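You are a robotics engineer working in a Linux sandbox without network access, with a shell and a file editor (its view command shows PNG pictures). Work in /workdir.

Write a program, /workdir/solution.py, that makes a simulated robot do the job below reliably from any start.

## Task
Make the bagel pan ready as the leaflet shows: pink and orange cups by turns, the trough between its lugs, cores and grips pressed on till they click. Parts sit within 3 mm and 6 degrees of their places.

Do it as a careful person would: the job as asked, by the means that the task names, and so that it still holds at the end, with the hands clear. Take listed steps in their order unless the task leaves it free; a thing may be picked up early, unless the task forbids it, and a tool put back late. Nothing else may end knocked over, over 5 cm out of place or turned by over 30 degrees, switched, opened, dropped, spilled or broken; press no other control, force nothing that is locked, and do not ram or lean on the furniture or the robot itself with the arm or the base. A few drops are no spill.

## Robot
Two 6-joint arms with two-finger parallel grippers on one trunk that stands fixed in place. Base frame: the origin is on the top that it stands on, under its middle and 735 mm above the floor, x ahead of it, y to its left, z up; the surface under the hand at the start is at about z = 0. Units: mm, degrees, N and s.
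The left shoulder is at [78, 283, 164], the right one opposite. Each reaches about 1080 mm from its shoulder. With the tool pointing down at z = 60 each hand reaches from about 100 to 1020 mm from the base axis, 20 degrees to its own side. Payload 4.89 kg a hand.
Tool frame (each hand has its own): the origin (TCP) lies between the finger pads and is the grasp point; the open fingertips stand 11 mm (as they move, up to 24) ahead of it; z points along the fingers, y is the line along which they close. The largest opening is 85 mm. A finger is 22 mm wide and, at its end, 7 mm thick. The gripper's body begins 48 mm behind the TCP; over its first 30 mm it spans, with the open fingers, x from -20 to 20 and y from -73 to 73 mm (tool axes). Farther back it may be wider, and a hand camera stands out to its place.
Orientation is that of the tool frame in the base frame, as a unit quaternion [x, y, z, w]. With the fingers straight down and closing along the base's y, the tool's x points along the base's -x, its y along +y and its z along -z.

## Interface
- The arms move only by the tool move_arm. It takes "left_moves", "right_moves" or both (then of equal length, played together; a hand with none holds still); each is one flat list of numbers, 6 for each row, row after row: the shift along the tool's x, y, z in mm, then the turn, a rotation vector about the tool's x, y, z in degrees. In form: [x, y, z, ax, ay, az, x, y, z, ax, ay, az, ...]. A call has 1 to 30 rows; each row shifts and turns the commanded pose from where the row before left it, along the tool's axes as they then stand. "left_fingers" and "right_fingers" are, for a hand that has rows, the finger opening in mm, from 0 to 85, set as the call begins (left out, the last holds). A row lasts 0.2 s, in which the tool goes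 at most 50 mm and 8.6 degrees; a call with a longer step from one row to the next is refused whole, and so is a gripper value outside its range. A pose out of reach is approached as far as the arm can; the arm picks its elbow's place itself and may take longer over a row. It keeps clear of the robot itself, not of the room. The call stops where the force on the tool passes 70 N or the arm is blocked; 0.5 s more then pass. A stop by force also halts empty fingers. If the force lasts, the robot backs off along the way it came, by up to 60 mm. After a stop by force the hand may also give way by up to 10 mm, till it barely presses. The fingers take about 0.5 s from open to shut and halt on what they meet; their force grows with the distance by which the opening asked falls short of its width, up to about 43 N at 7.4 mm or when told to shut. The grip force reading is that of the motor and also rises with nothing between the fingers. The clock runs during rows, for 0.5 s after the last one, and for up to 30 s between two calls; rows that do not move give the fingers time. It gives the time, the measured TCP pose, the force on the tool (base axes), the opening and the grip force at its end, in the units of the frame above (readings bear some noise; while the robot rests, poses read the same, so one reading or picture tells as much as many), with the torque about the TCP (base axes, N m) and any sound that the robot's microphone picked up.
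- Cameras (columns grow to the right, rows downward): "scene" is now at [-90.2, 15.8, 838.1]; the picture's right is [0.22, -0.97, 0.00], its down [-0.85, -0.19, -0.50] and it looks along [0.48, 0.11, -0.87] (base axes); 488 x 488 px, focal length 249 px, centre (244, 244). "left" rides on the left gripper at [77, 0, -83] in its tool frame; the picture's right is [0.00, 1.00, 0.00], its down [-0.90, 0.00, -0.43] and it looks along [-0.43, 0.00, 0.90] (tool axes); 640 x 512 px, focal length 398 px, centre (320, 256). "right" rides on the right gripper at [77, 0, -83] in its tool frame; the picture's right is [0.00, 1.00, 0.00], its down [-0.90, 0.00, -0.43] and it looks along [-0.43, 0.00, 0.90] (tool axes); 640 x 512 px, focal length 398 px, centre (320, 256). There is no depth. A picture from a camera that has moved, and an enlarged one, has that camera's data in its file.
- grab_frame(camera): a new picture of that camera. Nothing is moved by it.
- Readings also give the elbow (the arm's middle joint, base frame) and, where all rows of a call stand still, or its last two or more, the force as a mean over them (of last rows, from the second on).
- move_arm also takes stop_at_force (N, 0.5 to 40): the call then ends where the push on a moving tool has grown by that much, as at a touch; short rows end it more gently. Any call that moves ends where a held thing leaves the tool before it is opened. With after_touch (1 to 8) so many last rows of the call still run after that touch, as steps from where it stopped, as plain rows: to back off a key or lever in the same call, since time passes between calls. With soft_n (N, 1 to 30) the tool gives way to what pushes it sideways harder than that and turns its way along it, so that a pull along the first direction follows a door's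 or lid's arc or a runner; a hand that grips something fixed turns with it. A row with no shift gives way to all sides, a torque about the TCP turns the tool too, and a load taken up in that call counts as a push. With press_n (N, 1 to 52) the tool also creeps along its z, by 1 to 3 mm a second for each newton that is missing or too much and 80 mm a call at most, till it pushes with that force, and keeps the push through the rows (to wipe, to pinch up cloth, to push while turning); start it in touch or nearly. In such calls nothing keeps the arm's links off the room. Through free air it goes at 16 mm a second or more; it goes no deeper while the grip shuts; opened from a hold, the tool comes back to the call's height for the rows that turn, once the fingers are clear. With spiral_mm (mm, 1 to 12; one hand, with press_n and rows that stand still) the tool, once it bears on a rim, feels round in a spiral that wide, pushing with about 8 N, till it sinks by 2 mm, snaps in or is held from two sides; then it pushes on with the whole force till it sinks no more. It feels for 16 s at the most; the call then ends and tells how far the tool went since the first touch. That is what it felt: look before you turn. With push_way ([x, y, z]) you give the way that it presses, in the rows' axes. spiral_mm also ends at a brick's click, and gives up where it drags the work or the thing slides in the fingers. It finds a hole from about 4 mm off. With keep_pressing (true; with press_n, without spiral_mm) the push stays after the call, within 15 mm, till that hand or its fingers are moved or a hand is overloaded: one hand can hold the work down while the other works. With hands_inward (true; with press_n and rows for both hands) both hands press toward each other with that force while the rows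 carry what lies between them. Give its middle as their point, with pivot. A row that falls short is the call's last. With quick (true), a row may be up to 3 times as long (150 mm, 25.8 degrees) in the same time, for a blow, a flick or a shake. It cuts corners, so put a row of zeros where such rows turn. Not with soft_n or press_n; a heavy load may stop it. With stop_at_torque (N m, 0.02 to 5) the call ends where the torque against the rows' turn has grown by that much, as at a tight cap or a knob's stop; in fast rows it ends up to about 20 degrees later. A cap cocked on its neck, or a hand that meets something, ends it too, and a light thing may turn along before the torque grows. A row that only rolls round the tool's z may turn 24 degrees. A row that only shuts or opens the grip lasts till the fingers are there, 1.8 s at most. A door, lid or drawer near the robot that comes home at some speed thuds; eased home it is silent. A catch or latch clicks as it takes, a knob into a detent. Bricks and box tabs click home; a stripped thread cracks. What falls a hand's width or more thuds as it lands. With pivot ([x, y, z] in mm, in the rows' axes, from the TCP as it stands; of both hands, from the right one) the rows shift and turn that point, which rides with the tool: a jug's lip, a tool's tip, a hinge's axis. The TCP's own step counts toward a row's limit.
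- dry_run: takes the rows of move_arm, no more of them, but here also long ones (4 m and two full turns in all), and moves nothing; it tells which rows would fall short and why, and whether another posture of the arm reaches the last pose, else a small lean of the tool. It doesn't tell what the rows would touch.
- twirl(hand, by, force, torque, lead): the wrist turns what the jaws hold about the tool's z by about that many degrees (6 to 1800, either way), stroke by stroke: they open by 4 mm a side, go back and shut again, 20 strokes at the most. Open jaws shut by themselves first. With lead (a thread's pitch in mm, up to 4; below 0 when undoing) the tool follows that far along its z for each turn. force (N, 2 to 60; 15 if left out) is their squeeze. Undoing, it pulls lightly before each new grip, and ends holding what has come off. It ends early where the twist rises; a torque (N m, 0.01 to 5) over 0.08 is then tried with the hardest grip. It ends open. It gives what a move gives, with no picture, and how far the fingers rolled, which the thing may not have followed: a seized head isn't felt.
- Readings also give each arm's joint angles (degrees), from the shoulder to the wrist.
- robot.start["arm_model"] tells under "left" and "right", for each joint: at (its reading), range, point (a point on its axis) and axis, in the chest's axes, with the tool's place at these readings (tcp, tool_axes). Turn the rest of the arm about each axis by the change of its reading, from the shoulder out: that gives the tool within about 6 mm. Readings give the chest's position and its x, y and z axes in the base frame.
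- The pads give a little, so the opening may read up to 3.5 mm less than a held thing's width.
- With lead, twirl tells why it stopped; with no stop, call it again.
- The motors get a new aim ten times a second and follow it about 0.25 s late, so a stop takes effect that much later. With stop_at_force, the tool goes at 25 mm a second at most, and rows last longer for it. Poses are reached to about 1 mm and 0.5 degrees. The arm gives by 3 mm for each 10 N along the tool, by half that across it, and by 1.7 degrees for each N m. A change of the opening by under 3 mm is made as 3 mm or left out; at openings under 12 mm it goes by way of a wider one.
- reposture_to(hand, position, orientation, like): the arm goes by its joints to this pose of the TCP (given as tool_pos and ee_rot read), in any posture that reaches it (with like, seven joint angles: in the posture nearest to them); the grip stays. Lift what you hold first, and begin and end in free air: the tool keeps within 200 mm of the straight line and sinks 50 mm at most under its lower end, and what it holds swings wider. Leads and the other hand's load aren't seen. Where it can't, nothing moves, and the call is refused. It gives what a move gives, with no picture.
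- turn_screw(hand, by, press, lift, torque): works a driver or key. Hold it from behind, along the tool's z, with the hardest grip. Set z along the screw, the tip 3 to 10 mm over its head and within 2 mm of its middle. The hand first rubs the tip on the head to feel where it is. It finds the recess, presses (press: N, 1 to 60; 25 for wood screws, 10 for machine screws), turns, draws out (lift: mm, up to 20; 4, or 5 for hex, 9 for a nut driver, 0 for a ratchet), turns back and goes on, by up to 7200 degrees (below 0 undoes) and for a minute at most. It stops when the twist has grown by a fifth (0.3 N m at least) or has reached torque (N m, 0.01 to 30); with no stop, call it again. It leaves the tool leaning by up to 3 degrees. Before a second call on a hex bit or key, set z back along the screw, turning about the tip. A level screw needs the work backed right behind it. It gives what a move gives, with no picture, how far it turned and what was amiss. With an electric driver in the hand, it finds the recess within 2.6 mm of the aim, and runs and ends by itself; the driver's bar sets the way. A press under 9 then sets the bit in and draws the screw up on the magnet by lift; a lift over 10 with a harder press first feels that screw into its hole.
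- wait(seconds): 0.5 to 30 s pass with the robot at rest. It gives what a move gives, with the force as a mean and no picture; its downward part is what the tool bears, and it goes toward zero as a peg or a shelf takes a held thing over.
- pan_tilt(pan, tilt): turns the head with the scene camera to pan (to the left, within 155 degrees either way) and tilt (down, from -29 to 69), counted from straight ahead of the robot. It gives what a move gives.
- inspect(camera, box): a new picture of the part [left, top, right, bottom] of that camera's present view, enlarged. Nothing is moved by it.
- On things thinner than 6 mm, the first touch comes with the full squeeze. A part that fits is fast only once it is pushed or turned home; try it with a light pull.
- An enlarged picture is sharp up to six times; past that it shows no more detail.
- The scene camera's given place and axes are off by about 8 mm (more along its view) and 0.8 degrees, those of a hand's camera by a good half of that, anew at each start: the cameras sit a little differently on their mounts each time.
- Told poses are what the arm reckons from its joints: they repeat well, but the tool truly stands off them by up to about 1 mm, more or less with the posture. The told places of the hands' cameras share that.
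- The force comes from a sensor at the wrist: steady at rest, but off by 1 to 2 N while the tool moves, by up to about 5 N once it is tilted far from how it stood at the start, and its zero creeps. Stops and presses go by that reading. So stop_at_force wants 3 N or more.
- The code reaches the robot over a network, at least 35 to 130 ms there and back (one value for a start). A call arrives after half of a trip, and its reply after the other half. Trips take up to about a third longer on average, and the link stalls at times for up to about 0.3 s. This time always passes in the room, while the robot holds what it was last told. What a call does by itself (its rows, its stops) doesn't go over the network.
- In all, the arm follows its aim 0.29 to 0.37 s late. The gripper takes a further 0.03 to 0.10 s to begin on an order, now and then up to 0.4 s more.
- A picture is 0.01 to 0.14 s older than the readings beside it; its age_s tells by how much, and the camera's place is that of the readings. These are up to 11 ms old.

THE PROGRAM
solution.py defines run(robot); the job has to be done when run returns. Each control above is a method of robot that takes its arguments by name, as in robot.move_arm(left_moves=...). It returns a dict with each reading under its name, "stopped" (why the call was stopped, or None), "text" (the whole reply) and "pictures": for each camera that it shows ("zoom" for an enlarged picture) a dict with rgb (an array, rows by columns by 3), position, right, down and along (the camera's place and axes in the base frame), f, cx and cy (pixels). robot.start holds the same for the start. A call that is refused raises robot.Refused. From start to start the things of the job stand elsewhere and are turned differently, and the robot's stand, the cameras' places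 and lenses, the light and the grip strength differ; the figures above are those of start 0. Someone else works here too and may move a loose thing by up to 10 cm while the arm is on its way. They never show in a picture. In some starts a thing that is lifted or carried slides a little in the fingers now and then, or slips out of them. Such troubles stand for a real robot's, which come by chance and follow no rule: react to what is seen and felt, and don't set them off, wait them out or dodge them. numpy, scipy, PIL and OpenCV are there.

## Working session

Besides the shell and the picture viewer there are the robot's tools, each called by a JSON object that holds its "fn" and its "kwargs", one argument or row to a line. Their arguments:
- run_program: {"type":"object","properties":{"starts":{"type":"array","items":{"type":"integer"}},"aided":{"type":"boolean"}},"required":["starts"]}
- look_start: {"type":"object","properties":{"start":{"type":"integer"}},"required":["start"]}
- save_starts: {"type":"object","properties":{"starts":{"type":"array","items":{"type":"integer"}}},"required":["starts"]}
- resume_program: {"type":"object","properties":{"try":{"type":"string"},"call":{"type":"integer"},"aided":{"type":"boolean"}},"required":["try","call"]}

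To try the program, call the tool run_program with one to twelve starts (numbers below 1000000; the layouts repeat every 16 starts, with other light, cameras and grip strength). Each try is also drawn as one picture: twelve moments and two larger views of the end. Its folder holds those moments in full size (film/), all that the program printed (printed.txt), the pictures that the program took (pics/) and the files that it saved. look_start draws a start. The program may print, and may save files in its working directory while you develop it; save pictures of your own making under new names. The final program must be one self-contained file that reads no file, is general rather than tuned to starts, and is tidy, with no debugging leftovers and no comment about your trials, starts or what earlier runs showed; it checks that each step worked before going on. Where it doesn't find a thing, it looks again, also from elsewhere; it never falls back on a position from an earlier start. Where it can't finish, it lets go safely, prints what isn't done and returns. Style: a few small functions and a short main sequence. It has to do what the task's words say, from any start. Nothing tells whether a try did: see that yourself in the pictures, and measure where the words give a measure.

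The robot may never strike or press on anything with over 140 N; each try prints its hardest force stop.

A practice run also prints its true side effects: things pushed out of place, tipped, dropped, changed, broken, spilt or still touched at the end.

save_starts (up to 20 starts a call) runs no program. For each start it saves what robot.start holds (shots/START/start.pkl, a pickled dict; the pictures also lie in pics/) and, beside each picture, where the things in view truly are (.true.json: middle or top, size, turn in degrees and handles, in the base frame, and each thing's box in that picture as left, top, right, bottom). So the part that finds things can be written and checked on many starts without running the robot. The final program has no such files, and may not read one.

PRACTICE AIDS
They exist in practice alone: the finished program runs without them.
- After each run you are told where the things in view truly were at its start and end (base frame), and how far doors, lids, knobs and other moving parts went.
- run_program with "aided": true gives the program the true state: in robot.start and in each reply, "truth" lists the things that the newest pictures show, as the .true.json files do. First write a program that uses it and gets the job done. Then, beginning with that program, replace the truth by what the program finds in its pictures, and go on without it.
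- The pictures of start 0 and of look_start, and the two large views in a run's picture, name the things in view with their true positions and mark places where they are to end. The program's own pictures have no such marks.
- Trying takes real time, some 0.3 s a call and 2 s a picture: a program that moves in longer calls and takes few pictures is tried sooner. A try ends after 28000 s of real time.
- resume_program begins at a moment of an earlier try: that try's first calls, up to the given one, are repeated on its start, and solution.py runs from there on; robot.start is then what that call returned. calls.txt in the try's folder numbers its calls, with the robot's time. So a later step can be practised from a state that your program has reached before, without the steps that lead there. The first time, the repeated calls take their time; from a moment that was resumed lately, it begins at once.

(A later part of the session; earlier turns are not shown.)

```bash
cd /workdir && cat src/b_plan.py
```

```text
# ---------------------------------------------------------------- planning

YAWS = wrap(np.arange(0.0, 360, 15))
PITCHES = (0, 10, -10, 20, -20, 30, -30, 40, 50)
CAMERA, SIGHT = np.array([77, 0, -83]), np.array([-0.31, 0, 0.95])  # in the tool's frame
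TURNING_PITCHES = (-35, 55, -40, 50, -30, 60)


def line(start, end, step=45.0, turn=7.5):
    """Poses from start to end, evenly spaced."""
    change = end - start
    count = max(np.linalg.norm(change[:3]) / step, np.linalg.norm(change[3:]) / turn, 1)
    return np.linspace(start, end, int(np.ceil(count)) + 1)


def length(start, end):
    return np.linalg.norm((end - start) * [1, 1, 1, 1.5, 2], axis=-1)


def routes(scene, hand, start, goal, balls):
    """Ways from start to goal that stay clear of everything, the short ones first."""
    least = min(0, clearance(scene, hand, np.array([start, goal]), balls).min()) - 1

    def free(a, b):
        return clearance(scene, hand, line(a, b, 15, 6), balls).min() >= least

    if free(start, goal):
        yield [goal]
    chance = np.random.default_rng(0)
    spread = chance.normal(size=(600, 5)) * [90, 90, 70, 35, 15] * chance.uniform(0.2, 1.6, (600, 1))
    spread[:, 2] = abs(spread[:, 2])
    vias = start + chance.uniform(0, 1, (600, 5)) * (goal - start) + spread
    vias = vias[(clearance(scene, hand, vias, balls) > 3) & (abs(vias[:, 4]) < 60)]
    leaving, arriving = [], []
    for via in vias[np.argsort(length(start, vias) + length(vias, goal))][:200]:
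        leaves, arrives = free(start, via), free(via, goal)
        if leaves and arrives:
            yield [via, goal]
        elif leaves:
            leaving.append(via)
            yield from ([via, b, goal] for b in arriving[:6] if free(via, b))
        elif arrives:
            arriving.append(via)
            yield from ([a, via, goal] for a in leaving[:6] if free(a, via))


@dataclass(eq=False)
class Grasp:
    hand: str
    thing: Thing
    pose: np.ndarray
    width: float
    cost: float = 0.0

    @property
    def middle(self):
        """The thing's middle in the tool's frame."""
        return (self.thing.pose[:3] - self.pose[:3]) @ tool_axes(self.pose)

    @property
    def above(self):
        return raised(self.pose, CARRY)

    def balls(self):
        """The hand with the thing in it."""
        radius = min(self.thing.kind.half)
        grid = np.stack(np.meshgrid([-1, 1], [-1, 0, 1], [-1, 1]), -1).reshape(-1, 3)
        inner = np.unique(grid * (np.array(self.thing.kind.half) - radius), axis=0)
        centres = (placed(inner, self.thing.pose) - self.pose[:3]) @ tool_axes(self.pose)
        return np.vstack([hand_balls(self.width), np.column_stack([centres, np.full(len(centres), radius)])])


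@dataclass(eq=False)
class Transfer:
    """One pick and place: onto a seat, or else onto the table."""
    grasp: Grasp
    release: np.ndarray  # of the tool
    target: np.ndarray  # of the thing
    seat: tuple
    cost: float

    @property
    def hover(self):
        return raised(self.release, CARRY - (self.seat[2] if self.seat else 0))


def wide(width):
    """Opening with which the fingers come down on a thing."""
    return width + 11


def loosened(width):
    """Opening with which the fingers leave a thing."""
    return width + 7


def grasp_pose(thing, yaw, pitch, width, short):
    """Where the tool takes a thing; a leaning tool takes it so many mm short of its middle."""
    pose = np.array([*thing.pose[:3], yaw, pitch])
    point = tool_axes(pose)[:, 2]
    lowest = 3 - 9 * point[2] + 11 * abs(np.sin(np.radians(pitch)))
    pose[2] += max(thing.kind.hold if thing.pose[4] != 90 else 0, lowest) - thing.half[2]
    pose[:2] += short * np.sign(pitch) * np.array([np.cos(np.radians(yaw)), np.sin(np.radians(yaw))])
    pose[:3] += point * (9 - fingertip(width))
    return pose


def landing_costs(scene, hand, poses, openings, rise, blocks):
    """How ill each pose suits for coming down on it from rise above; infinite where it will not do."""
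    balls = np.vstack([hand_balls(opening) for opening in openings])
    room = clearance(scene, hand, poses, hand_balls(openings[0]), 0)
    costs, good = np.full(len(poses), np.inf), room > 0
    if good.any():
        low = poses[good]
        near = block_gaps(in_base(balls, low), blocks)
        above = np.min([clearance(scene, hand, raised(low, rise * part), hand_balls(openings[0]), -50)
                        for part in (0, 0.5, 1)], 0)
        costs[good] = np.where((near > 0) & (above > 0), 4 * np.maximum(10 - near, 0) + np.maximum(25 - above, 0)
                               + 4 * np.maximum(6 - above, 0), np.inf)
    return costs


def grasps(scene, hand, thing, turning):
    """All the ways in which a hand can take a thing, or those that can also turn it up by a quarter."""
    x, y, _ = thing.half
    if turning:
        ways = [(180 * (pitch < 0), pitch, 2 * y) for pitch in TURNING_PITCHES]
    elif x == y:
        ways = [(yaw - thing.pose[3], pitch, 2 * y) for yaw in YAWS for pitch in PITCHES]
    else:
        ways = [(turn, pitch, 2 * (x if turn % 180 else y)) for turn in (0, 90, 180, 270) for pitch in PITCHES]
    found = []
    for width, shy in [(w, shy) for shy in (0, 6) for w in {w for *_, w in ways if w < 70}]:
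        if shy and (turning or found and min(grasp.cost for grasp in found) < 60):
            break
        poses = unwound(hand, np.array([grasp_pose(thing, thing.pose[3] + turn, pitch, width,
                                                   17.5 - x if turning else shy * (abs(pitch) >= 30))
                                        for turn, pitch, w in ways if w == width]))
        costs = landing_costs(scene, hand, poses, (wide(width), width), CARRY, scene.low_blocks([thing]))
        costs += (0 if turning else abs(poses[:, 4]) + 10 * (poses[:, 4] < 0)) + 15 * (width > 2 * min(x, y))
        costs += 0.05 * abs(poses[:, 3]) + 40 * (thing.pose[1] * SIDE[hand] < -100) + shy
        costs += sum(60 * (length(poses, pose) < 25) for pose in scene.failed)
        found += [Grasp(hand, thing, pose, width, cost) for pose, cost in zip(poses, costs) if cost < np.inf]
    return sorted(found, key=lambda grasp: grasp.cost)


def release_poses(grasp, target, yaws):
    """The tool's poses at which a grasped thing is at the target, with each of these yaws."""
    pitch = grasp.pose[4] - (grasp.thing.pose[4] - target[4]) * np.sign(grasp.pose[4])
    poses = np.array([[0, 0, 0, grasp.pose[3] + yaw - grasp.thing.pose[3], pitch] for yaw in yaws])
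    poses[:, :3] = target[:3] - tool_axes(poses) @ grasp.middle
    return unwound(grasp.hand, poses)


def transfer(scene, grasp, target, yaws, seat=None):
    """The best way to bring a grasped thing to a target with one of these yaws, or None."""
    thing, hand, poses = grasp.thing, grasp.hand, release_poses(grasp, target, yaws)
    around = [t for t in scene.things if t is thing or seat and t.seat and t.seat[:2] == seat[:2]]
    costs = landing_costs(scene, hand, poses, (loosened(grasp.width), grasp.width), CARRY - (seat[2] if seat else 0),
                          scene.low_blocks(around))
    costs += 0.05 * abs(poses[:, 3]) + 0.05 * abs(poses[:, 3] - grasp.pose[3])
    best = np.argmin(costs)
    if costs[best] < np.inf:
        return Transfer(grasp, poses[best], np.array([*target[:3], yaws[best], target[4]]), seat,
                        grasp.cost + costs[best])
    return None


def varied(options, count):
    """The first few grasps, with no more than two of a sort."""
    sorts, kept = [], []
    for grasp in options:
        sort = (grasp.pose[4], grasp.width)
        if sorts.count(sort) < 2:
            sorts.append(sort)
            kept.append(grasp)
    return kept[:count]


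def onto_seat(scene, grasp, seat):
    target = scene.seat_pose(grasp.thing.kind, seat)
    return transfer(scene, grasp, target, YAWS if grasp.thing.kind.round else target[3] + np.array([0, 180]), seat)


def free_spots(scene, hand, thing):
    """Places on the table with room all round, in easy reach of the hand, the nearest first."""
    spots = np.array([[x, y * SIDE[hand], 10, max(thing.kind.half)]
                      for x in range(170, 620, 25) for y in range(-100, 520, 25)], float)
    room = block_gaps(spots[:, None], scene.low_blocks([thing]))
    far = block_gaps(spots[:, None], scene.tall_blocks())
    reach = np.hypot(spots[:, 0] - 60, spots[:, 1] - 420 * SIDE[hand])
    costs = (np.linalg.norm(spots[:, :2] - thing.pose[:2], axis=1) + 8 * np.maximum(45 - room, 0)
             + 2 * np.maximum(290 - reach, 0) + 2 * np.maximum(100 - far, 0))
    kept = []
    for spot in spots[np.argsort(costs)][(np.minimum(room, far) > 20)[np.argsort(costs)], :2]:
        if all(np.linalg.norm(spot - other) > 60 for other in kept):
            kept.append(spot)
    return kept[:6]


def onto_table(scene, grasp, spot, pitch):
    target = np.array([*spot, grasp.thing.kind.half[0 if pitch == 90 else 2], 0, pitch])
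    move = transfer(scene, grasp, target, YAWS)
    return move and replace(move, cost=move.cost + 0.1 * np.linalg.norm(spot - grasp.thing.pose[:2]))


def direct_transfers(scene, thing, seat):
    """Transfers that put a thing on its seat, or else turn it a quarter toward upright, the best first."""
    moves = []
    for hand in sorted(SIDE, key=lambda h: -SIDE[h] * thing.pose[1]):
        if moves and min(move.cost for move in moves) < 60:
            break
        options = grasps(scene, hand, thing, thing.pose[4] > 0)
        if thing.pose[4] == 0:
            moves += filter(None, (onto_seat(scene, grasp, seat) for grasp in varied(options, 12)))
        elif options:
            moves += filter(None, (onto_table(scene, grasp, spot, thing.pose[4] - 90)
                                   for spot in free_spots(scene, hand, thing) for grasp in options[:4]))
    return sorted(moves, key=lambda move: move.cost)


def shifts(scene, thing, seat):
    """Transfers that put a thing down elsewhere, where a direct transfer can take it."""
    for hand in sorted(SIDE, key=lambda h: -SIDE[h] * thing.pose[1]):
        options = varied(grasps(scene, hand, thing, False), 3)
        for spot in free_spots(scene, hand, thing) if options else []:
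            target = np.array([*spot, thing.half[2], 0, thing.pose[4]])
            for yaw in (0, 45, -45, 90, -90, 135, -135, 180):
                for move in filter(None, (transfer(scene, grasp, target, [yaw]) for grasp in options)):
                    after = replace(thing, pose=move.target)
                    if direct_transfers(replace(scene, things=[after if t is thing else t for t in scene.things]),
                                        after, seat):
                        yield move
                    break


def viewpoints(scene, hand, point, distance, yaws=YAWS, pitches=(25, 10, 40, 0)):
    """Tool poses from which the hand's camera has this point in view above the fingers, the best first."""
    poses = np.array([[0, 0, 0, yaw, pitch] for yaw in yaws for pitch in pitches], float)
    liking = np.array([0.1 * abs(wrap(yaw - yaws[0])) + 5 * rank for yaw in yaws for rank in range(len(pitches))])
    poses[:, :3] = point - tool_axes(poses) @ (CAMERA + distance * SIGHT)
    poses = unwound(hand, poses)
    room = clearance(scene, hand, poses, hand_balls(85))
    return [poses[i] for i in np.argsort(liking + np.maximum(20 - room, 0)) if room[i] > 0]
```

```bash
cd /workdir && cat src/c_vision.py
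```

```text
# ---------------------------------------------------------------- seeing


MAST = (lathe((48, 0), (48, 42)), np.vstack([ring(86, 26, 3, z) for z in (85, 110)]))


def camera_axes(shot):
    return np.array([shot["right"], shot["down"], shot["along"]], float).T


def told_mount(shot, tool_position):
    """A camera's place on its hand as the robot tells it: a shift from the TCP and a turn, in its own axes."""
    return np.array([*((shot["position"] - tool_position) @ camera_axes(shot)), 0, 0, 0])


class Picture:
    """What a hand's camera saw, with the hue of each pixel."""

    def __init__(self, shot, tool_position, mount, screens):
        self.shot, self.tool_position, self.screens = shot, tool_position, screens
        self.centre = np.array([shot["cx"], shot["cy"]]) - 0.5
        self.remount(mount)
        rgb = shot["rgb"].astype(np.float32)
        smooth = np.log(cv2.GaussianBlur(rgb, (0, 0), 1.0) + 4)
        chroma = smooth[..., ::2] - smooth[..., 1:2]
        screened = self.behind(screens)
        wooden = (abs(chroma - [0.16, -0.33]) < [0.13, 0.2]).all(-1) & ~screened
        wood = np.median(chroma[wooden], 0) if wooden.mean() > 0.01 else np.array([0.16, -0.26])
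        self.hues = np.argmin([((chroma - np.float32(wood) - hue) ** 2).sum(-1) for hue in HUES], 0).astype(np.uint8)
        self.hues[screened] = SCREENED
        self.paleness = (chroma - np.float32(wood)) @ np.float32([-1, 1])
        for points in MAST:
            self.screen(points, 4)
        self.rgb = rgb * np.exp(np.insert([0.16, -0.26] - wood, 1, 0)).astype(np.float32)

    def remount(self, mount):
        self.eye = self.tool_position + camera_axes(self.shot) @ mount[:3]
        self.turn = camera_axes(self.shot) @ Rotation.from_rotvec(mount[3:], degrees=True).as_matrix()

    def project(self, points):
        seen = (points - self.eye) @ self.turn
        return self.centre + self.shot["f"] * seen[..., :2] / np.maximum(seen[..., 2:], 1)

    def rays(self, pixels):
        slopes = (pixels - self.centre) / self.shot["f"]
        rays = np.concatenate([slopes, np.ones_like(slopes[..., :1])], -1) @ self.turn.T
        return rays / np.linalg.norm(rays, axis=-1, keepdims=True)

    def on_level(self, pixels, z):
        rays = self.rays(pixels)
        return self.eye + rays * (z - self.eye[2]) / np.minimum(rays[..., 2:], -0.01)

    def scale(self, point):
        """Pixels to a millimetre at this point."""
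        return self.shot["f"] / max((point[:3] - self.eye) @ self.turn[:, 2], 1)

    def behind(self, balls):
        """The pixels that these balls cover."""
        rows, columns = self.shot["rgb"].shape[:2]
        rays = self.rays(np.stack(np.meshgrid(np.arange(1.5, columns, 4), np.arange(1.5, rows, 4)), -1))
        centres, radii = balls[:, :3] - self.eye, 1.1 * balls[:, 3] + 1
        distances = np.linalg.norm(centres, axis=1)
        apart = distances > radii + 25
        covered = (rays @ centres[apart].T > np.sqrt(distances[apart] ** 2 - radii[apart] ** 2)).any(-1)
        return cv2.resize(covered.astype(np.uint8), (columns, rows), interpolation=cv2.INTER_NEAREST) > 0

    def silhouette(self, points, margin=0.0):
        """The pixels within so many mm of the hull of these points."""
        mask, ahead = np.zeros(self.hues.shape, np.uint8), points[(points - self.eye) @ self.turn[:, 2] > 15]
        if len(ahead):
            hull = cv2.convexHull(np.round(self.project(ahead)).astype(np.int32))
            cv2.fillConvexPoly(mask, hull, 1)
            cv2.polylines(mask, [hull], True, 1, int(np.clip(2 * margin * self.scale(ahead.mean(0)), 1, 60)))
        return mask > 0

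    def screen(self, points, margin):
        """Leaves what these points enclose out of all further looking."""
        self.hues[self.silhouette(points, margin)] = SCREENED

    def hues_at(self, pixels):
        size = np.array(self.hues.shape[::-1])
        columns, rows = np.moveaxis(np.clip(np.round(pixels), 0, size - 1).astype(int), -1, 0)
        return np.where(((pixels > 0) & (pixels < size - 1)).all(-1), self.hues[rows, columns], SCREENED)

    def colours_at(self, pixels):
        return cv2.remap(self.rgb, pixels.astype(np.float32), None, cv2.INTER_LINEAR, borderMode=cv2.BORDER_REPLICATE)


class Edges:
    """The edges that a picture shows within reach (in mm) of the outline of some points."""

    def __init__(self, picture, hue, points, reach):
        self.picture = picture
        pixels = picture.project(points)
        starts = cv2.convexHull(pixels.astype(np.float32), returnPoints=False).ravel()
        ends = np.roll(starts, -1)
        sides = pixels[ends] - pixels[starts]
        lengths = np.linalg.norm(sides, axis=1) + 1e-9
        marks = np.append(0, np.cumsum(np.minimum(lengths, 800)))
        along = np.interp(np.arange(0.5, marks[-1], np.clip(marks[-1] / 80, 2, 7)), marks, np.arange(len(marks)))
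        side, unit = along.astype(int), np.eye(len(points))
        blend = unit[starts[side]] * (1 - along % 1)[:, None] + unit[ends[side]] * (along % 1)[:, None]
        normals, places = (sides[:, ::-1] * [1, -1] / lengths[:, None])[side], picture.project(blend @ points)
        reach = np.clip(reach * picture.scale(points.mean(0)), 2, 40)
        steps = np.arange(-reach - 2, reach + 2.1, 0.5)
        lines = places[:, None] + steps[:, None] * normals[:, None]
        colours, hues = picture.colours_at(lines), picture.hues_at(lines)
        fall = -2 * gaussian_filter1d(colours @ CONTRASTS[hue], 2, order=1, mode="nearest")
        fall /= colours.mean((1, 2))[:, None] + 10
        peaks = fall * (fall > np.roll(fall, 1, 1)) * (fall > np.roll(fall, -1, 1))
        best = 4 + np.argmax((peaks * (1 - 0.5 * (steps / reach) ** 2))[:, 4:-4], 1)
        before, peak, after = (fall[np.arange(len(best)), best + k] for k in (-1, 0, 1))
        offsets = steps[best] + 0.25 * (after - before) / (abs(2 * peak - before - after) + 1e-9)
        self.open = (hues <= (GREY if hue == GREY else TEAL)).all(1)
        found = self.open & (peak > np.maximum(0.015, np.maximum(before, after)))
        self.blend, self.normals = blend[found], normals[found]
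        self.places = places[found] + offsets[found, None] * self.normals

    def misses(self, points):
        return ((self.picture.project(self.blend @ points) - self.places) * self.normals).sum(1)


def fit(pictures, hue, shape, spread, reaches):
    """The change, of about this spread, that lays the outline of shape(change) on the pictures' edges; then how
    much of the outline is in view, and how much of that lies on an edge."""
    change, unit = np.zeros(len(spread)), np.eye(len(spread))
    for reach in reaches:
        edges = [Edges(picture, hue, shape(change), reach) for picture in pictures]

        def misses(tried):
            points = shape(tried)
            return np.concatenate([e.misses(points) for e in edges] + [tried / spread])
        now, step = misses(change), np.zeros(len(spread))
        slopes = np.column_stack([100 * (misses(change + 0.01 * row) - now) for row in unit])
        for width in (8, 4, 2, 1.4, 1, 0.7, 0.7):
            weighted = slopes.T / (1 + ((now + slopes @ step) / width) ** 2)
            step = -np.linalg.solve(weighted @ slopes, weighted @ now)
        change = change + step
    in_view = np.concatenate([e.open for e in edges])
    return change, in_view.mean(), np.exp(-0.5 * misses(change)[:-len(spread)] ** 2).sum() / max(in_view.sum(), 1)


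def slid(pose, change):
    """A pose after a shift over the table and a turn."""
    return pose + np.array([change[0], change[1], 0, change[2], 0])


def search(pictures, hues, inside, outside, grid):
    """The level pose in a grid of x, y and yaw that best has these hues at the points inside, and wood outside."""
    best, points = None, np.vstack([inside, outside])
    votes = np.zeros((2, SCREENED + 1))
    votes[0, hues], votes[0, WOOD], votes[1, WOOD], votes[1, hues] = 1, -1, 1, -1
    which = (np.arange(len(points)) >= len(inside)).astype(int)
    for _ in range(3):
        poses = np.insert(np.stack(np.meshgrid(*grid), -1).reshape(-1, 3), [2, 3], 0, 1)
        scores = np.zeros(len(poses))
        for part in np.array_split(np.arange(len(poses)), len(poses) // 3000 + 1):
            spots = points @ axes(poses[part]).transpose(0, 2, 1) + poses[part, None, :3]
            scores[part] = sum(votes[which, p.hues_at(p.project(spots))].mean(1) for p in pictures)
        best = poses[scores.argmax()]
        grid = [value + np.linspace(-1, 1, 7) * (steps[1] - steps[0]) for value, steps in zip(best[[0, 1, 3]], grid)]
    return best, scores.max()


def leaflet_outline(pose):
    depth, width, height = LEAFLET
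    return placed([[depth * x, y, height * (1 - abs(x))] for x in np.linspace(-1, 1, 21)
                   for y in np.linspace(-width, width, 15)], pose)


def find_leaflet(pictures):
    depth, width, height = LEAFLET
    face = [[depth * (z / height - 1), y, z] for z in (5, 15, 40) for y in np.linspace(4 - width, width - 4, 7)]
    face += [[depth * (z / height - 1), side * (width - 4), z] for z in (10, 20, 30, 50) for side in (1, -1)]
    table = [[-depth - gap, y, 0] for gap in (5, 15) for y in np.linspace(-width, width, 7)]
    table += [[x - depth, side * (width + gap), 0] for x in (4, 12, 20) for gap in (6, 18, 40) for side in (1, -1)]
    pose, score = search(pictures, [CREAM, GREY], face, table,
                         [np.arange(380.0, 800, 14), np.arange(-350.0, 350, 20), np.arange(-24.0, 25, 4)])
    return pose if score > 0.5 else None


def find_pan(pictures):
    inside = np.vstack([ring(95, 136, 60, 8, 3), ring(97, 138, 18, 8, 2), ring(100, 141, 45, 8, 2)])
    outside = np.vstack([ring(114, 155, 70, 8, 3), ring(112, 153, 25, 8, 2), ring(108, 149, 50, 8, 2)])
    pose, score = search(pictures, [GREY], inside, outside,
                         [np.arange(110.0, 640, 16), np.arange(-400.0, 400, 16), np.arange(-90.0, 90, 7.5)])
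    return pose if score > 0.3 else None


def fit_pan(pictures, pose, reaches):
    change, in_view, on_edges = fit(pictures, GREY, lambda c: placed(PAN_OUTLINE, slid(pose, c)), (0.7, 0.7, 0.3), reaches)
    return slid(pose, change), in_view, on_edges


def calibrate(pictures, mount, pan):
    """A camera's true mount and the pan's pose, from several views of the pan, and how well these agree."""
    def shape(change):
        for picture in pictures:
            picture.remount(mount + change[3:9])
        return placed(PAN_OUTLINE, raised(slid(pan, change), change[9]))
    change, _, on_edges = fit(pictures, GREY, shape, (5, 5, 1, 2, 2, 6, 0.4, 0.4, 0.4, 0.2), (14, 9, 5, 2, 2))
    return mount + change[3:9], slid(pan, change), on_edges


def guesses(picture, scene, kind, evidence, blob):
    """Rough poses of a thing that would cover much of a blob and little else, the likeliest first."""
    left, top, width, height = cv2.boundingRect(blob.astype(np.uint8))
    middle = np.array([left + width / 2, top + height / 2])
    ground = PAN_FLOOR * scene.over_pan(picture.on_level(middle, 15))
    zoom = min(1, 0.8 / picture.scale(picture.on_level(middle, 15)))
    margin = int(max(kind.half) * picture.scale(picture.on_level(middle, 15))) + 2
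    window = np.pad(evidence, margin)[top:top + height + 2 * margin, left:left + width + 2 * margin]
    window = cv2.resize(window, None, fx=zoom, fy=zoom, interpolation=cv2.INTER_AREA)
    found = []
    for pitch in kind.pitches:
        z = ground + kind.half[0 if pitch == 90 else 2]
        for yaw in [0] if kind.round and pitch != 90 else np.arange(-90, 90, 10):
            pose = np.array([*picture.on_level(middle, z), yaw, pitch])
            corners = zoom * (picture.project(placed(kind.outline, pose)) - middle)
            anchor = np.ceil(abs(corners).max(0)).astype(int)
            kernel = np.zeros(2 * anchor[::-1] + 1, np.float32)
            cv2.fillConvexPoly(kernel, cv2.convexHull(np.round(16 * (corners + anchor)).astype(np.int32)), 1, shift=4)
            _, score, _, place = cv2.minMaxLoc(cv2.filter2D(window, -1, kernel, borderType=cv2.BORDER_CONSTANT))
            pose[:3] = picture.on_level((np.array(place) + 0.5) / zoom - 0.5 + [left - margin, top - margin], z)
            found.append((score, pose))
    found.sort(key=lambda guess: -guess[0])
    best = [next(pose for _, pose in found if pose[4] == pitch) for pitch in kind.pitches]
    return best + [pose + [0, 0, 0, 180, 0] for pose in best if pose[4] == 90]


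def slot_evidence(picture, pose):
    """Above 0 if a grip at this pose shows its dark slot, below 0 if it should but does not."""
    facing = -axes(pose)[:, 2] @ (picture.eye - pose[:3]) / np.linalg.norm(picture.eye - pose[:3])
    lines = placed([[[x, y, -13] for y in np.linspace(-20, 20, 9)] for x in np.linspace(-5, 5, 21)], pose)
    across = np.median(picture.colours_at(picture.project(lines))[..., 1], 1)
    darkest = 4 + np.argmin(across[4:-4])
    depth = min(across[:darkest].max(), across[darkest:].max()) / (across[darkest] + 1)
    return np.clip(4 * (depth - 1.2), -1, 1) * np.clip(facing - 0.15, 0, 0.3)


def share(picture, kind, pose, hues):
    """How much of a thing's silhouette has one of these hues."""
    points = placed(kind.outline, pose)
    return np.isin(picture.hues_at(picture.project((points + np.roll(points, 7, 0) + pose[:3]) / 3)), hues).mean()


def refine(picture, kind, pose, least_in_view=0.55):
    """The pose nearby at which a resting thing fits the picture best, and how well, from 0 to 1."""
    change, in_view, on_edges = fit([picture], kind.hue, lambda c: placed(kind.outline, slid(pose, c)),
                                    (8, 8, 15), (6, 3, 1.5))
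    pose = slid(pose, change)
    hues = picture.hues[picture.silhouette(placed(kind.outline, pose))]
    own = np.isin(hues, [kind.hue, CREAM] if kind is TROUGH else kind.hue).sum() / max((hues != SCREENED).sum(), 1)
    return pose, (in_view > least_in_view) * on_edges * min(1.0, own / 0.6)


def evidence_of(picture, scene, kind):
    """Above 0 where the picture may show a loose thing of this kind, below 0 where it shows the table."""
    evidence = np.float32(picture.hues == kind.hue) - (picture.hues == WOOD)
    if kind is TROUGH:
        evidence[picture.hues == CREAM] = 0.5
        evidence[picture.silhouette(placed(ring(104, 148, 18, 10), scene.pan), 3)] = 0
    if kind is CORE:
        paleness = cv2.GaussianBlur(picture.paleness * (picture.hues <= CREAM), (0, 0), 1.5)
        glare = cv2.morphologyEx(paleness, cv2.MORPH_TOPHAT, np.ones((91, 91))) < 0.1
        evidence[(evidence > 0) & glare] = -1
    for thing in scene.things:
        if thing.seat and thing.kind is kind or thing.kind is TROUGH and kind is CORE:
            evidence[picture.silhouette(placed(thing.kind.outline, thing.pose), 3)] = 0
    return evidence


def best_fit(picture, scene, kind, evidence, blob):
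    """The pose that explains a blob best and how well it fits; in doubt, the pose in which it was last seen."""
    known = [t.pose for t in scene.loose(kind) if (blob & picture.silhouette(placed(kind.outline, t.pose))).any()]
    fits = [(*refine(picture, kind, pose), 0.06) for pose in known]
    fits += [(*refine(picture, kind, pose, 0.8), -2e-4 * pose[4]) for pose in guesses(picture, scene, kind, evidence, blob)]
    return max(fits, key=lambda f: f[1] + f[2] + (slot_evidence(picture, f[0]) if kind is GRIP and f[1] else 0))[:2]


def sightings(picture, scene, kind):
    """Poses of the loose things of a kind that a picture shows."""
    evidence = evidence_of(picture, scene, kind)
    count, blobs, stats, middles = cv2.connectedComponentsWithStats(
        cv2.morphologyEx((evidence > 0).astype(np.uint8), cv2.MORPH_OPEN, np.ones((4, 4))))
    for number in range(1, count):
        spot = picture.on_level(middles[number], 15)
        usual = 4 * kind.half[0] * kind.half[1] * picture.scale(spot) ** 2
        if not (0.4 * usual < stats[number, 4] < 10 * usual and -90 < spot[0] < 750 and abs(spot[1]) < 650):
            continue
        blob = blobs == number
        while blob.sum() > 0.4 * usual:
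            pose, quality = best_fit(picture, scene, kind, evidence * (blob | (evidence < 0)), blob)
            covered = picture.silhouette(placed(kind.outline, pose), 2)
            if quality < 0.3 or (blob & covered).sum() < 0.3 * usual:
                break
            blob &= ~covered
            if quality > 0.6:
                yield pose


def track_things(scene, picture):
    """Brings the loose things up to date with a picture, and returns those that it shows."""
    seen = []
    for kind in KINDS:
        unseen = scene.loose(kind)
        for pose in list(sightings(picture, scene, kind)):
            thing = min(unseen, key=lambda t: np.linalg.norm(t.pose[:2] - pose[:2]), default=None)
            if thing and np.linalg.norm(thing.pose[:2] - pose[:2]) < 1.7 * kind.half[0]:
                unseen.remove(thing)
                thing.pose = pose
            else:
                thing = Thing(kind, pose)
                scene.things.append(thing)
            seen.append(thing)
        for thing in unseen:
            if share(picture, kind, thing.pose, [WOOD]) > 0.7:
                scene.things.remove(thing)
    return seen


def track_pan(scene, picture):
    """Brings the pan up to date with a picture; tells whether enough of it was seen for that."""
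    pose, in_view, on_edges = fit_pan([picture], scene.pan, (5, 2, 1.5))
    if in_view > 0.1 and on_edges < 0.5:
        rough = find_pan([picture])
        if rough is not None:
            pose, in_view, on_edges = fit_pan([picture], rough, (14, 9, 5, 2, 1.5))
            in_view *= in_view > 0.3
    if in_view > 0.1 and on_edges > 0.5:
        scene.move_pan(pose)
        return True
    return False


def measure_held(picture, grasp, tool_position, tool):
    """The grasp as it truly is, from a picture of the held thing, and how well that fits."""
    points = placed(grasp.thing.kind.outline, grasp.thing.pose)
    level = axes(grasp.pose * [1, 1, 1, 1, 0])

    def slipped(change):
        return grasp.pose + np.append(level @ change[:3], change[3:])

    def shape(change):
        pose = slipped(change)
        return (points - pose[:3]) @ tool_axes(pose) @ tool.T + tool_position
    change, _, on_edges = fit([picture], grasp.thing.kind.hue, shape, (1.0, 0.5, 0.6, 0.4, 1.0), (6, 3, 1.5, 1))
    picture.screen(shape(change), 4)
    return replace(grasp, pose=slipped(change)), on_edges
```

```bash
cd /workdir && cat src/d_arms.py src/e_job.py dev/proxy.py
```

```text
# ---------------------------------------------------------------- moving

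STILL = [0.0] * 6


class Arms:
    """Moves the hands and keeps track of the poses that they were told."""

    def __init__(self, robot, scene):
        self.robot, self.scene, self.reading = robot, scene, robot.start
        self.clicks = 0
        self.told = {hand: self.measured(hand) for hand in SIDE}
        self.mounts = {hand: told_mount(robot.start["pictures"][hand], self.told[hand][0]) for hand in SIDE}

    def measured(self, hand):
        return (np.array(self.reading[hand + "_tool_pos"], float),
                Rotation.from_quat(self.reading[hand + "_ee_rot"]).as_matrix())

    def pose(self, hand):
        position, tool = self.told[hand]
        yaw, pitch = np.degrees(np.arctan2([-tool[0, 1], tool[2, 0]], [tool[1, 1], -tool[2, 2]]))
        return unwound(hand, np.array([*position, yaw, pitch]))

    def opening(self, hand):
        return self.reading[hand + "_gripper_width"]

    def rows(self, hand, poses):
        (position, tool), rows = self.told[hand], []
        for pose in poses:
            turn = Rotation.from_matrix(tool.T @ tool_axes(pose)).as_rotvec(degrees=True)
            rows.append([*map(float, (pose[:3] - position) @ tool), *map(float, turn)])
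            position, tool = pose[:3], tool_axes(pose)
        return rows

    def path(self, hand, waypoints, step, turn):
        corners = [self.pose(hand), *waypoints]
        return np.vstack([line(a, b, step, turn)[1:] for a, b in zip(corners, corners[1:])])

    def can_follow(self, hand, waypoints):
        """Asks the robot whether the arm gets through these waypoints."""
        path = next(p for p in (self.path(hand, waypoints, 50 * k, 15 * k) for k in (1, 1.5, 2, 3, 6)) if len(p) <= 30)
        try:
            return "fall short" not in self.robot.dry_run(**{hand + "_moves": sum(self.rows(hand, path), [])})["text"]
        except self.robot.Refused:
            return False

    def play(self, hand, rows, fingers=None, **options):
        if fingers is not None:
            options[hand + "_fingers"] = float(fingers)
        self.reading = self.robot.move_arm(**{hand + "_moves": sum(rows, [])}, **options)
        self.clicks += any(sound in self.reading["text"].partition("heard")[2] for sound in ("snap", "click"))
        return self.reading["stopped"]

    def follow(self, hand, waypoints, fingers=None, step=40.0, **options):
        """Goes through the waypoints; tells why it stopped short, if it did."""
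        path = self.path(hand, waypoints, step, 7.5)
        rows = self.rows(hand, path) + [STILL]
        for first in range(0, len(rows), 30):
            if self.play(hand, rows[first:first + 30], fingers, **options):
                self.told[hand] = self.measured(hand)
                return self.reading["stopped"]
        position, tool = self.measured(hand)
        miss = position - path[-1, :3]
        twist = Rotation.from_matrix(tool_axes(path[-1]).T @ tool).as_rotvec()
        trust = 1.0 if np.linalg.norm(miss) > 2 or np.linalg.norm(twist) > 0.02 else 0.3
        self.told[hand] = (path[-1, :3] + trust * miss,
                           tool_axes(path[-1]) @ Rotation.from_rotvec(trust * twist).as_matrix())
        return "the arm fell short" if np.linalg.norm(miss) > 8 else None

    def go(self, hand, waypoints, fingers=None, **options):
        stopped = self.follow(hand, waypoints, fingers, **options)
        if stopped:
            raise Trouble(stopped)

    def lower(self, hand, pose, force, step=3.0):
        """Feels its way to a pose; tells whether it met something first."""
        return bool(self.follow(hand, [pose], step=step, stop_at_force=force))

    def set_fingers(self, hand, opening):
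        self.play(hand, [STILL] * 3, opening)

    def lift(self, hand, height):
        self.follow(hand, [raised(self.pose(hand), max(height - self.pose(hand)[2], 0))], step=20.0)

    def find_route(self, hand, goal, balls, then=()):
        """A clear way to the goal that the arm can follow, and on through the waypoints then; or None."""
        other = OTHER[hand]
        if length(self.pose(other), PARKED[other]) > 20:
            self.go(other, self.first_route(other, PARKED[other], hand_balls(85)) or [PARKED[other]], 85)
        return self.first_route(hand, goal, balls, then)

    def first_route(self, hand, goal, balls, then=()):
        for _, route in zip(range(4), routes(self.scene, hand, self.pose(hand), goal, balls)):
            if self.can_follow(hand, [*route, *then]):
                return route
        return None

    def travel(self, hand, goals, grasp=None):
        """Takes the hand, open or with a grasp, to the first of these poses that it can; tells whether it did."""
        for goal in goals[:4]:
            route = self.find_route(hand, goal, grasp.balls() if grasp else hand_balls(85))
            if route:
                self.go(hand, route, None if grasp else 85)
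                return True
        return False

    def look(self, hand):
        shot = self.robot.grab_frame(camera=hand)["pictures"][hand]
        screens = [all_balls(h, self.pose(h), self.opening(h)) for h in (hand, OTHER[hand])]
        picture = Picture(shot, self.measured(hand)[0], self.mounts[hand], np.vstack([*screens, POLE]))
        if self.scene.leaflet is not None:
            picture.screen(leaflet_outline(self.scene.leaflet), 12)
        return picture


# ---------------------------------------------------------------- looking round

OVERVIEWS = ([340, 230, 400, 0, -10], [270, 210, 340, 0, 30], [360, 60, 420, 0, 10])  # of the left hand
LOOKOUTS = [(430, 400), (40, 230), (220, 250), (560, 250), (230, 520), (0, 110), (380, 130), (560, 520), (120, 60)]


def start_up(arms):
    """Parks the hands, finds the leaflet and the pan, and calibrates both cameras on the pan."""
    scene, pictures = arms.scene, {hand: [] for hand in SIDE}
    for hand in SIDE:
        arms.lift(hand, 390)
    for hand in SIDE:
        arms.go(hand, [raised(PARKED[hand], 90), PARKED[hand]])
    for views in (OVERVIEWS[:2], OVERVIEWS[2:]):
        for hand, side in SIDE.items():
            pictures[hand] += [arms.look(hand) for view in views if arms.travel(hand, [np.array(view) * [1.0, side, 1, 1, 1]])]
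        scene.leaflet = find_leaflet(sum(pictures.values(), []))
        if scene.leaflet is not None:
            for picture in sum(pictures.values(), []):
                picture.screen(leaflet_outline(scene.leaflet), 15)
            scene.pan = find_pan(sum(pictures.values(), []))
            if scene.pan is not None:
                break
    else:
        raise Trouble("the leaflet and the pan were not found")
    for hand in ("right", "left"):
        calibrate_hand(arms, hand, pictures[hand])
    for picture in sum(pictures.values(), []):
        track_things(scene, picture)


def calibrate_hand(arms, hand, pictures):
    scene = arms.scene
    for distance in (270, 330, 300):
        for yaw, pitches in ((0, (25, 10, 0)), (-80, (10, 0, 25)), (80, (10, 0, 25)), (0, (-10, 0))):
            views = viewpoints(scene, hand, scene.pan[:3] + 24 * UP, distance, yaw + np.array([0, 15, -15, 30, -30]), pitches)
            if arms.travel(hand, views):
                pictures.append(arms.look(hand))
        pan = find_pan(pictures)
        if pan is not None:
            mount, pan, agreement = calibrate(pictures, arms.mounts[hand], pan)
            scene.move_pan(pan)
            if agreement > 0.65 and len(pictures) > 3:
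                arms.mounts[hand] = mount
                return
        pictures.clear()
    raise Trouble(f"the {hand} camera could not be calibrated on the pan")


def observe(arms, hand):
    """Takes a picture and brings the scene up to date; returns it and the loose things in it."""
    picture = arms.look(hand)
    track_pan(arms.scene, picture)
    return picture, track_things(arms.scene, picture)


def look_at(arms, point, distance, yaw=0.0):
    """Observes a point on the table with the nearer hand, if that can get there."""
    hand = "left" if point[1] > 0 else "right"
    if arms.travel(hand, viewpoints(arms.scene, hand, np.array([*point[:2], 0.0]), distance, yaw + YAWS)):
        observe(arms, hand)


def missing(scene, kinds):
    return [kind for kind in kinds if len(scene.loose(kind)) < len(scene.open_seats(kind))]


def look_for(arms, kinds, yaw=0.0):
    """Looks over the table, part by part, till all things of these kinds are found."""
    scene = arms.scene
    near = [t.pose[1] for kind in missing(scene, kinds) for t in scene.loose(kind)]
    first = 1 if sum(near) > 0 else -1
    for side in (first, -first):
        for x, y in LOOKOUTS:
            if missing(scene, kinds):
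                look_at(arms, (x, y * side), 340, yaw - 90 * side * (x < 150))


# ---------------------------------------------------------------- picking and placing

NUDGES = [(0, 0), (0, 0), (1.4, 0), (-1.4, 0), (0, 1.4), (0, -1.4), (2.6, 0), (-2.6, 0)]


def set_out(arms, kind):
    """Chooses the next transfer of a thing of this kind, and takes the hand above that thing."""
    scene = arms.scene
    seat = max(scene.open_seats(kind), key=lambda s: scene.seat_pose(kind, s)[0])
    things = sorted(scene.loose(kind), key=lambda t: (t.pose[4], -np.hypot(t.pose[0] - 60, abs(t.pose[1]) - 420)))
    for plan in (direct_transfers, shifts):
        for thing in things:
            for _, move in zip(range(8), plan(scene, thing, seat)):
                grasp = move.grasp
                onward = next(routes(scene, grasp.hand, grasp.above, move.hover, grasp.balls()), None)
                route = onward and arms.find_route(grasp.hand, grasp.above, hand_balls(85),
                                                   [grasp.pose, grasp.above, *onward, move.release])
                if route:
                    arms.go(grasp.hand, route, wide(grasp.width))
                    return move
    raise Trouble(f"no {kind.name} is where a hand can take it")


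def aim(arms, grasp):
    """Looks at a thing from above it and returns the grasp that suits it as it lies now."""
    scene, thing, before = arms.scene, grasp.thing, grasp.thing.pose
    if thing not in observe(arms, grasp.hand)[1]:
        if thing in scene.things:
            scene.things.remove(thing)
            scene.failed.append(grasp.pose)
        raise Trouble(f"the {thing.kind.name} is not where it was")
    change = thing.pose - before
    change[3] = wrap(change[3], 360 if before[4] else 180) * (before[4] == 90 or not thing.kind.round)
    thing.pose = before + change
    pose = grasp.pose + change
    pose[:3] = thing.pose[:3] - tool_axes(pose) @ ((before[:3] - grasp.pose[:3]) @ tool_axes(grasp.pose))
    if length(thing.pose, before) > 25 or np.isinf(landing_costs(
            scene, grasp.hand, pose[None], (wide(grasp.width), grasp.width), CARRY, scene.low_blocks([thing]))):
        raise Trouble(f"the {thing.kind.name} has to be taken another way")
    return replace(grasp, pose=pose)


def pick(arms, grasp):
    """Takes a thing and lifts it; returns the grasp as the hand came to stand."""
    hand, kind = grasp.hand, grasp.thing.kind
    arms.go(hand, [grasp.above])
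    if arms.lower(hand, grasp.pose, 7, 5) and arms.pose(hand)[2] > grasp.pose[2] + 2:
        arms.scene.failed.append(grasp.pose)
        raise Trouble(f"the fingers met something on their way to the {kind.name}")
    arms.set_fingers(hand, kind.squeeze)
    if not grasp.width - 9 < arms.opening(hand) < grasp.width + 3:
        arms.scene.failed.append(grasp.pose)
        raise Trouble(f"the fingers did not close on the {kind.name}")
    arms.scene.things.remove(grasp.thing)
    grasp = replace(grasp, pose=arms.pose(hand))
    arms.go(hand, [grasp.above], step=15.0)
    return grasp


def hover(arms, grasp, move):
    """Carries a thing over its target and measures it and the pan there; returns the transfer that then fits."""
    scene, hand = arms.scene, grasp.hand
    for _ in range(5):
        if not move or not arms.travel(hand, [move.hover], grasp):
            break
        picture = arms.look(hand)
        measured, quality = measure_held(picture, grasp, *arms.measured(hand))
        log('held', grasp.thing.kind.name, np.r_[(measured.pose - grasp.pose)[:3] @ axes(grasp.pose * [1, 1, 1, 1, 0]), (measured.pose - grasp.pose)[3:]], round(quality, 2), fit_pan([picture], scene.pan, (5, 2, 1.5)), scene.pan)
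        grasp = measured if quality > 0.4 else grasp
        target = move.target
        if move.seat:
            if not track_pan(scene, picture):
                relocate_pan(arms, grasp)
            target = scene.seat_pose(grasp.thing.kind, move.seat)
            target[3] += wrap(move.target[3] - target[3], 360 if grasp.thing.kind.round else 180) if not grasp.thing.kind.round else move.target[3] - target[3]
        release = release_poses(grasp, target, [target[3]])[0]
        if length(release, move.release) < 12 and length(arms.pose(hand), move.hover) < 12:
            return replace(move, grasp=grasp, release=release, target=target)
        move = onto_seat(scene, grasp, move.seat) if move.seat else transfer(scene, grasp, target, YAWS)
    raise Trouble(f"the {grasp.thing.kind.name} could not be brought to its place")


def relocate_pan(arms, grasp):
    scene, hand = arms.scene, grasp.hand
    for distance in (300, 400):
        if arms.travel(hand, viewpoints(scene, hand, scene.pan[:3], distance), grasp):
            picture = arms.look(hand)
            measure_held(picture, grasp, *arms.measured(hand))
            if track_pan(scene, picture):
                return
    raise Trouble("the pan was not found again")


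def insert(arms, move, nudge):
    """Lowers a thing onto its seat and presses it home if it has to click; tells whether it went in."""
    hand, kind, clicks = move.grasp.hand, move.grasp.thing.kind, arms.clicks
    release = move.release + np.append(axes(move.release * [1, 1, 1, 1, 0]) @ [*nudge, 0], [0, 0])
    arms.go(hand, [raised(release, kind.entry + 6)], step=10.0)
    arms.lower(hand, raised(release, -4), 8 if kind.clicks else 4)
    log('insert', kind.name, nudge, arms.pose(hand) - release)
    if arms.pose(hand)[2] > release[2] + 4.5:
        return False
    for force in (22, 32) if kind.clicks else ():
        if arms.clicks == clicks:
            arms.lower(hand, raised(arms.pose(hand), -force / 2), force, 1.5)
    return arms.clicks > clicks or not kind.clicks


def place(arms, grasp, move):
    """Puts a held thing onto its seat or the table, lets go and rises."""
    hand = grasp.hand
    for nudge in NUDGES:
        move = hover(arms, grasp, move)
        grasp = move.grasp
        if not move.seat:
            arms.go(hand, [raised(move.release, 12)], step=10.0)
            arms.lower(hand, raised(move.release, -4), 4)
            break
        if insert(arms, move, nudge):
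            break
        arms.go(hand, [raised(arms.pose(hand), move.hover[2] - arms.pose(hand)[2])], step=10.0)
    else:
        raise Trouble(f"the {grasp.thing.kind.name} does not go onto its seat")
    let_go(arms, hand, move.hover[2])
    thing = Thing(grasp.thing.kind, move.target, move.seat)
    arms.scene.things.append(thing)
    return thing


def let_go(arms, hand, height):
    arms.set_fingers(hand, min(arms.opening(hand) + (15 if arms.opening(hand) > 45 else 8), 85))
    arms.lift(hand, height)
    arms.set_fingers(hand, 85)


def is_seated(picture, thing):
    pose, quality = refine(picture, thing.kind, thing.pose, 0.3)
    log('seated', thing.kind.name, pose - thing.pose, round(quality, 2))
    return quality > 0.4 and np.linalg.norm(pose[:2] - thing.pose[:2]) < 3


def do_transfer(arms, kind):
    move = set_out(arms, kind)
    log('MOVE', kind.name, move.grasp.hand, move.grasp.thing.pose, move.grasp.pose, '->', move.target, move.release, move.seat, round(move.cost))
    grasp = pick(arms, aim(arms, move.grasp))
    thing = place(arms, grasp, move)
    picture, _ = observe(arms, grasp.hand)
    if thing.seat:
        is_seated(picture, thing)


def run(robot):
    scene = Scene()
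    arms = Arms(robot, scene)
    start_up(arms)
    look_for(arms, KINDS)
    log('THINGS', [(t.kind.name, t.pose) for t in scene.things])
    troubles = 0
    for kind in KINDS:
        while scene.open_seats(kind) and troubles < 8:
            try:
                if not scene.loose(kind):
                    look_for(arms, [kind])
                do_transfer(arms, kind)
            except Trouble as trouble:
                troubles += 1
                log('TROUBLE', trouble); print(trouble)
                for hand in SIDE:
                    if arms.pose(hand)[2] < 200:
                        let_go(arms, hand, 110); observe(arms, hand)
    for hand in SIDE:
        arms.travel(hand, [PARKED[hand]])

import pickle as _pk, time as _time
from PIL import Image as _Im
np.set_printoptions(suppress=True, precision=2, linewidth=200)
_LOG = open('log.txt', 'w')
def log(*a): print(*a, file=_LOG, flush=True)
class _Proxy:
    def __init__(s, robot): s._r = robot; s.start = robot.start; s.Refused = robot.Refused; s.n = 0; s.truth = robot.start.get('truth'); s.last = robot.start
    def __getattr__(s, name):
        f = getattr(s._r, name)
        def call(**kw):
            s.n += 1
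            try: r = f(**kw)
            except Exception as e: log(s.n, name, 'EXC', e); raise
            if r.get('truth') is not None and r.get('pictures'): s.truth = r['truth']
            if name == 'dry_run':
                if 'every row' not in r['text']: log(s.n, 'dry', r['text'][:260].replace('\n', ' | '))
            elif name == 'move_arm':
                s.last = r
                h = 'left' if 'left_moves' in kw else 'right'
                ex = [l[:150] for l in r['text'].split('\n') if l and not l.startswith(('left_', 'right_', 'chest', 'head', 'time_s', 'left joints', 'right joints', 'truth'))]
                log(s.n, f"t{r['time_s']} {h} n{len(kw[h + '_moves']) // 6}", {k: v for k, v in kw.items() if 'moves' not in k}, r[h + '_tool_pos'], 'F', r[h + '_contact_force'], 'w', r[h + '_gripper_width'], r[h + '_gripper_force'], *ex)
            return r
        return call
_look = Arms.look
def _look2(self, hand):
    p = _look(self, hand); r = self.robot
    _Im.fromarray(p.shot['rgb']).save(f'p{r.n:03d}.png')
    _pk.dump(dict(shot={k: v for k, v in p.shot.items() if k != 'rgb'}, hand=hand, measured=self.measured(hand), mount=self.mounts[hand], screens=p.screens, truth=r.truth,
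                  poses={h: self.pose(h) for h in SIDE}, opening=self.opening(hand), pan=self.scene.pan, leaflet=self.scene.leaflet,
                  things=[(t.kind.name, t.pose, t.seat) for t in self.scene.things]), open(f'p{r.n:03d}.pkl', 'wb'))
    log(r.n, 'look', hand, self.pose(hand))
    return p
Arms.look = _look2
_run = run
def run(robot):
    t = _time.time(); _run(_Proxy(robot)); log('real', round(_time.time() - t), 'cpu', round(_time.process_time()))
```

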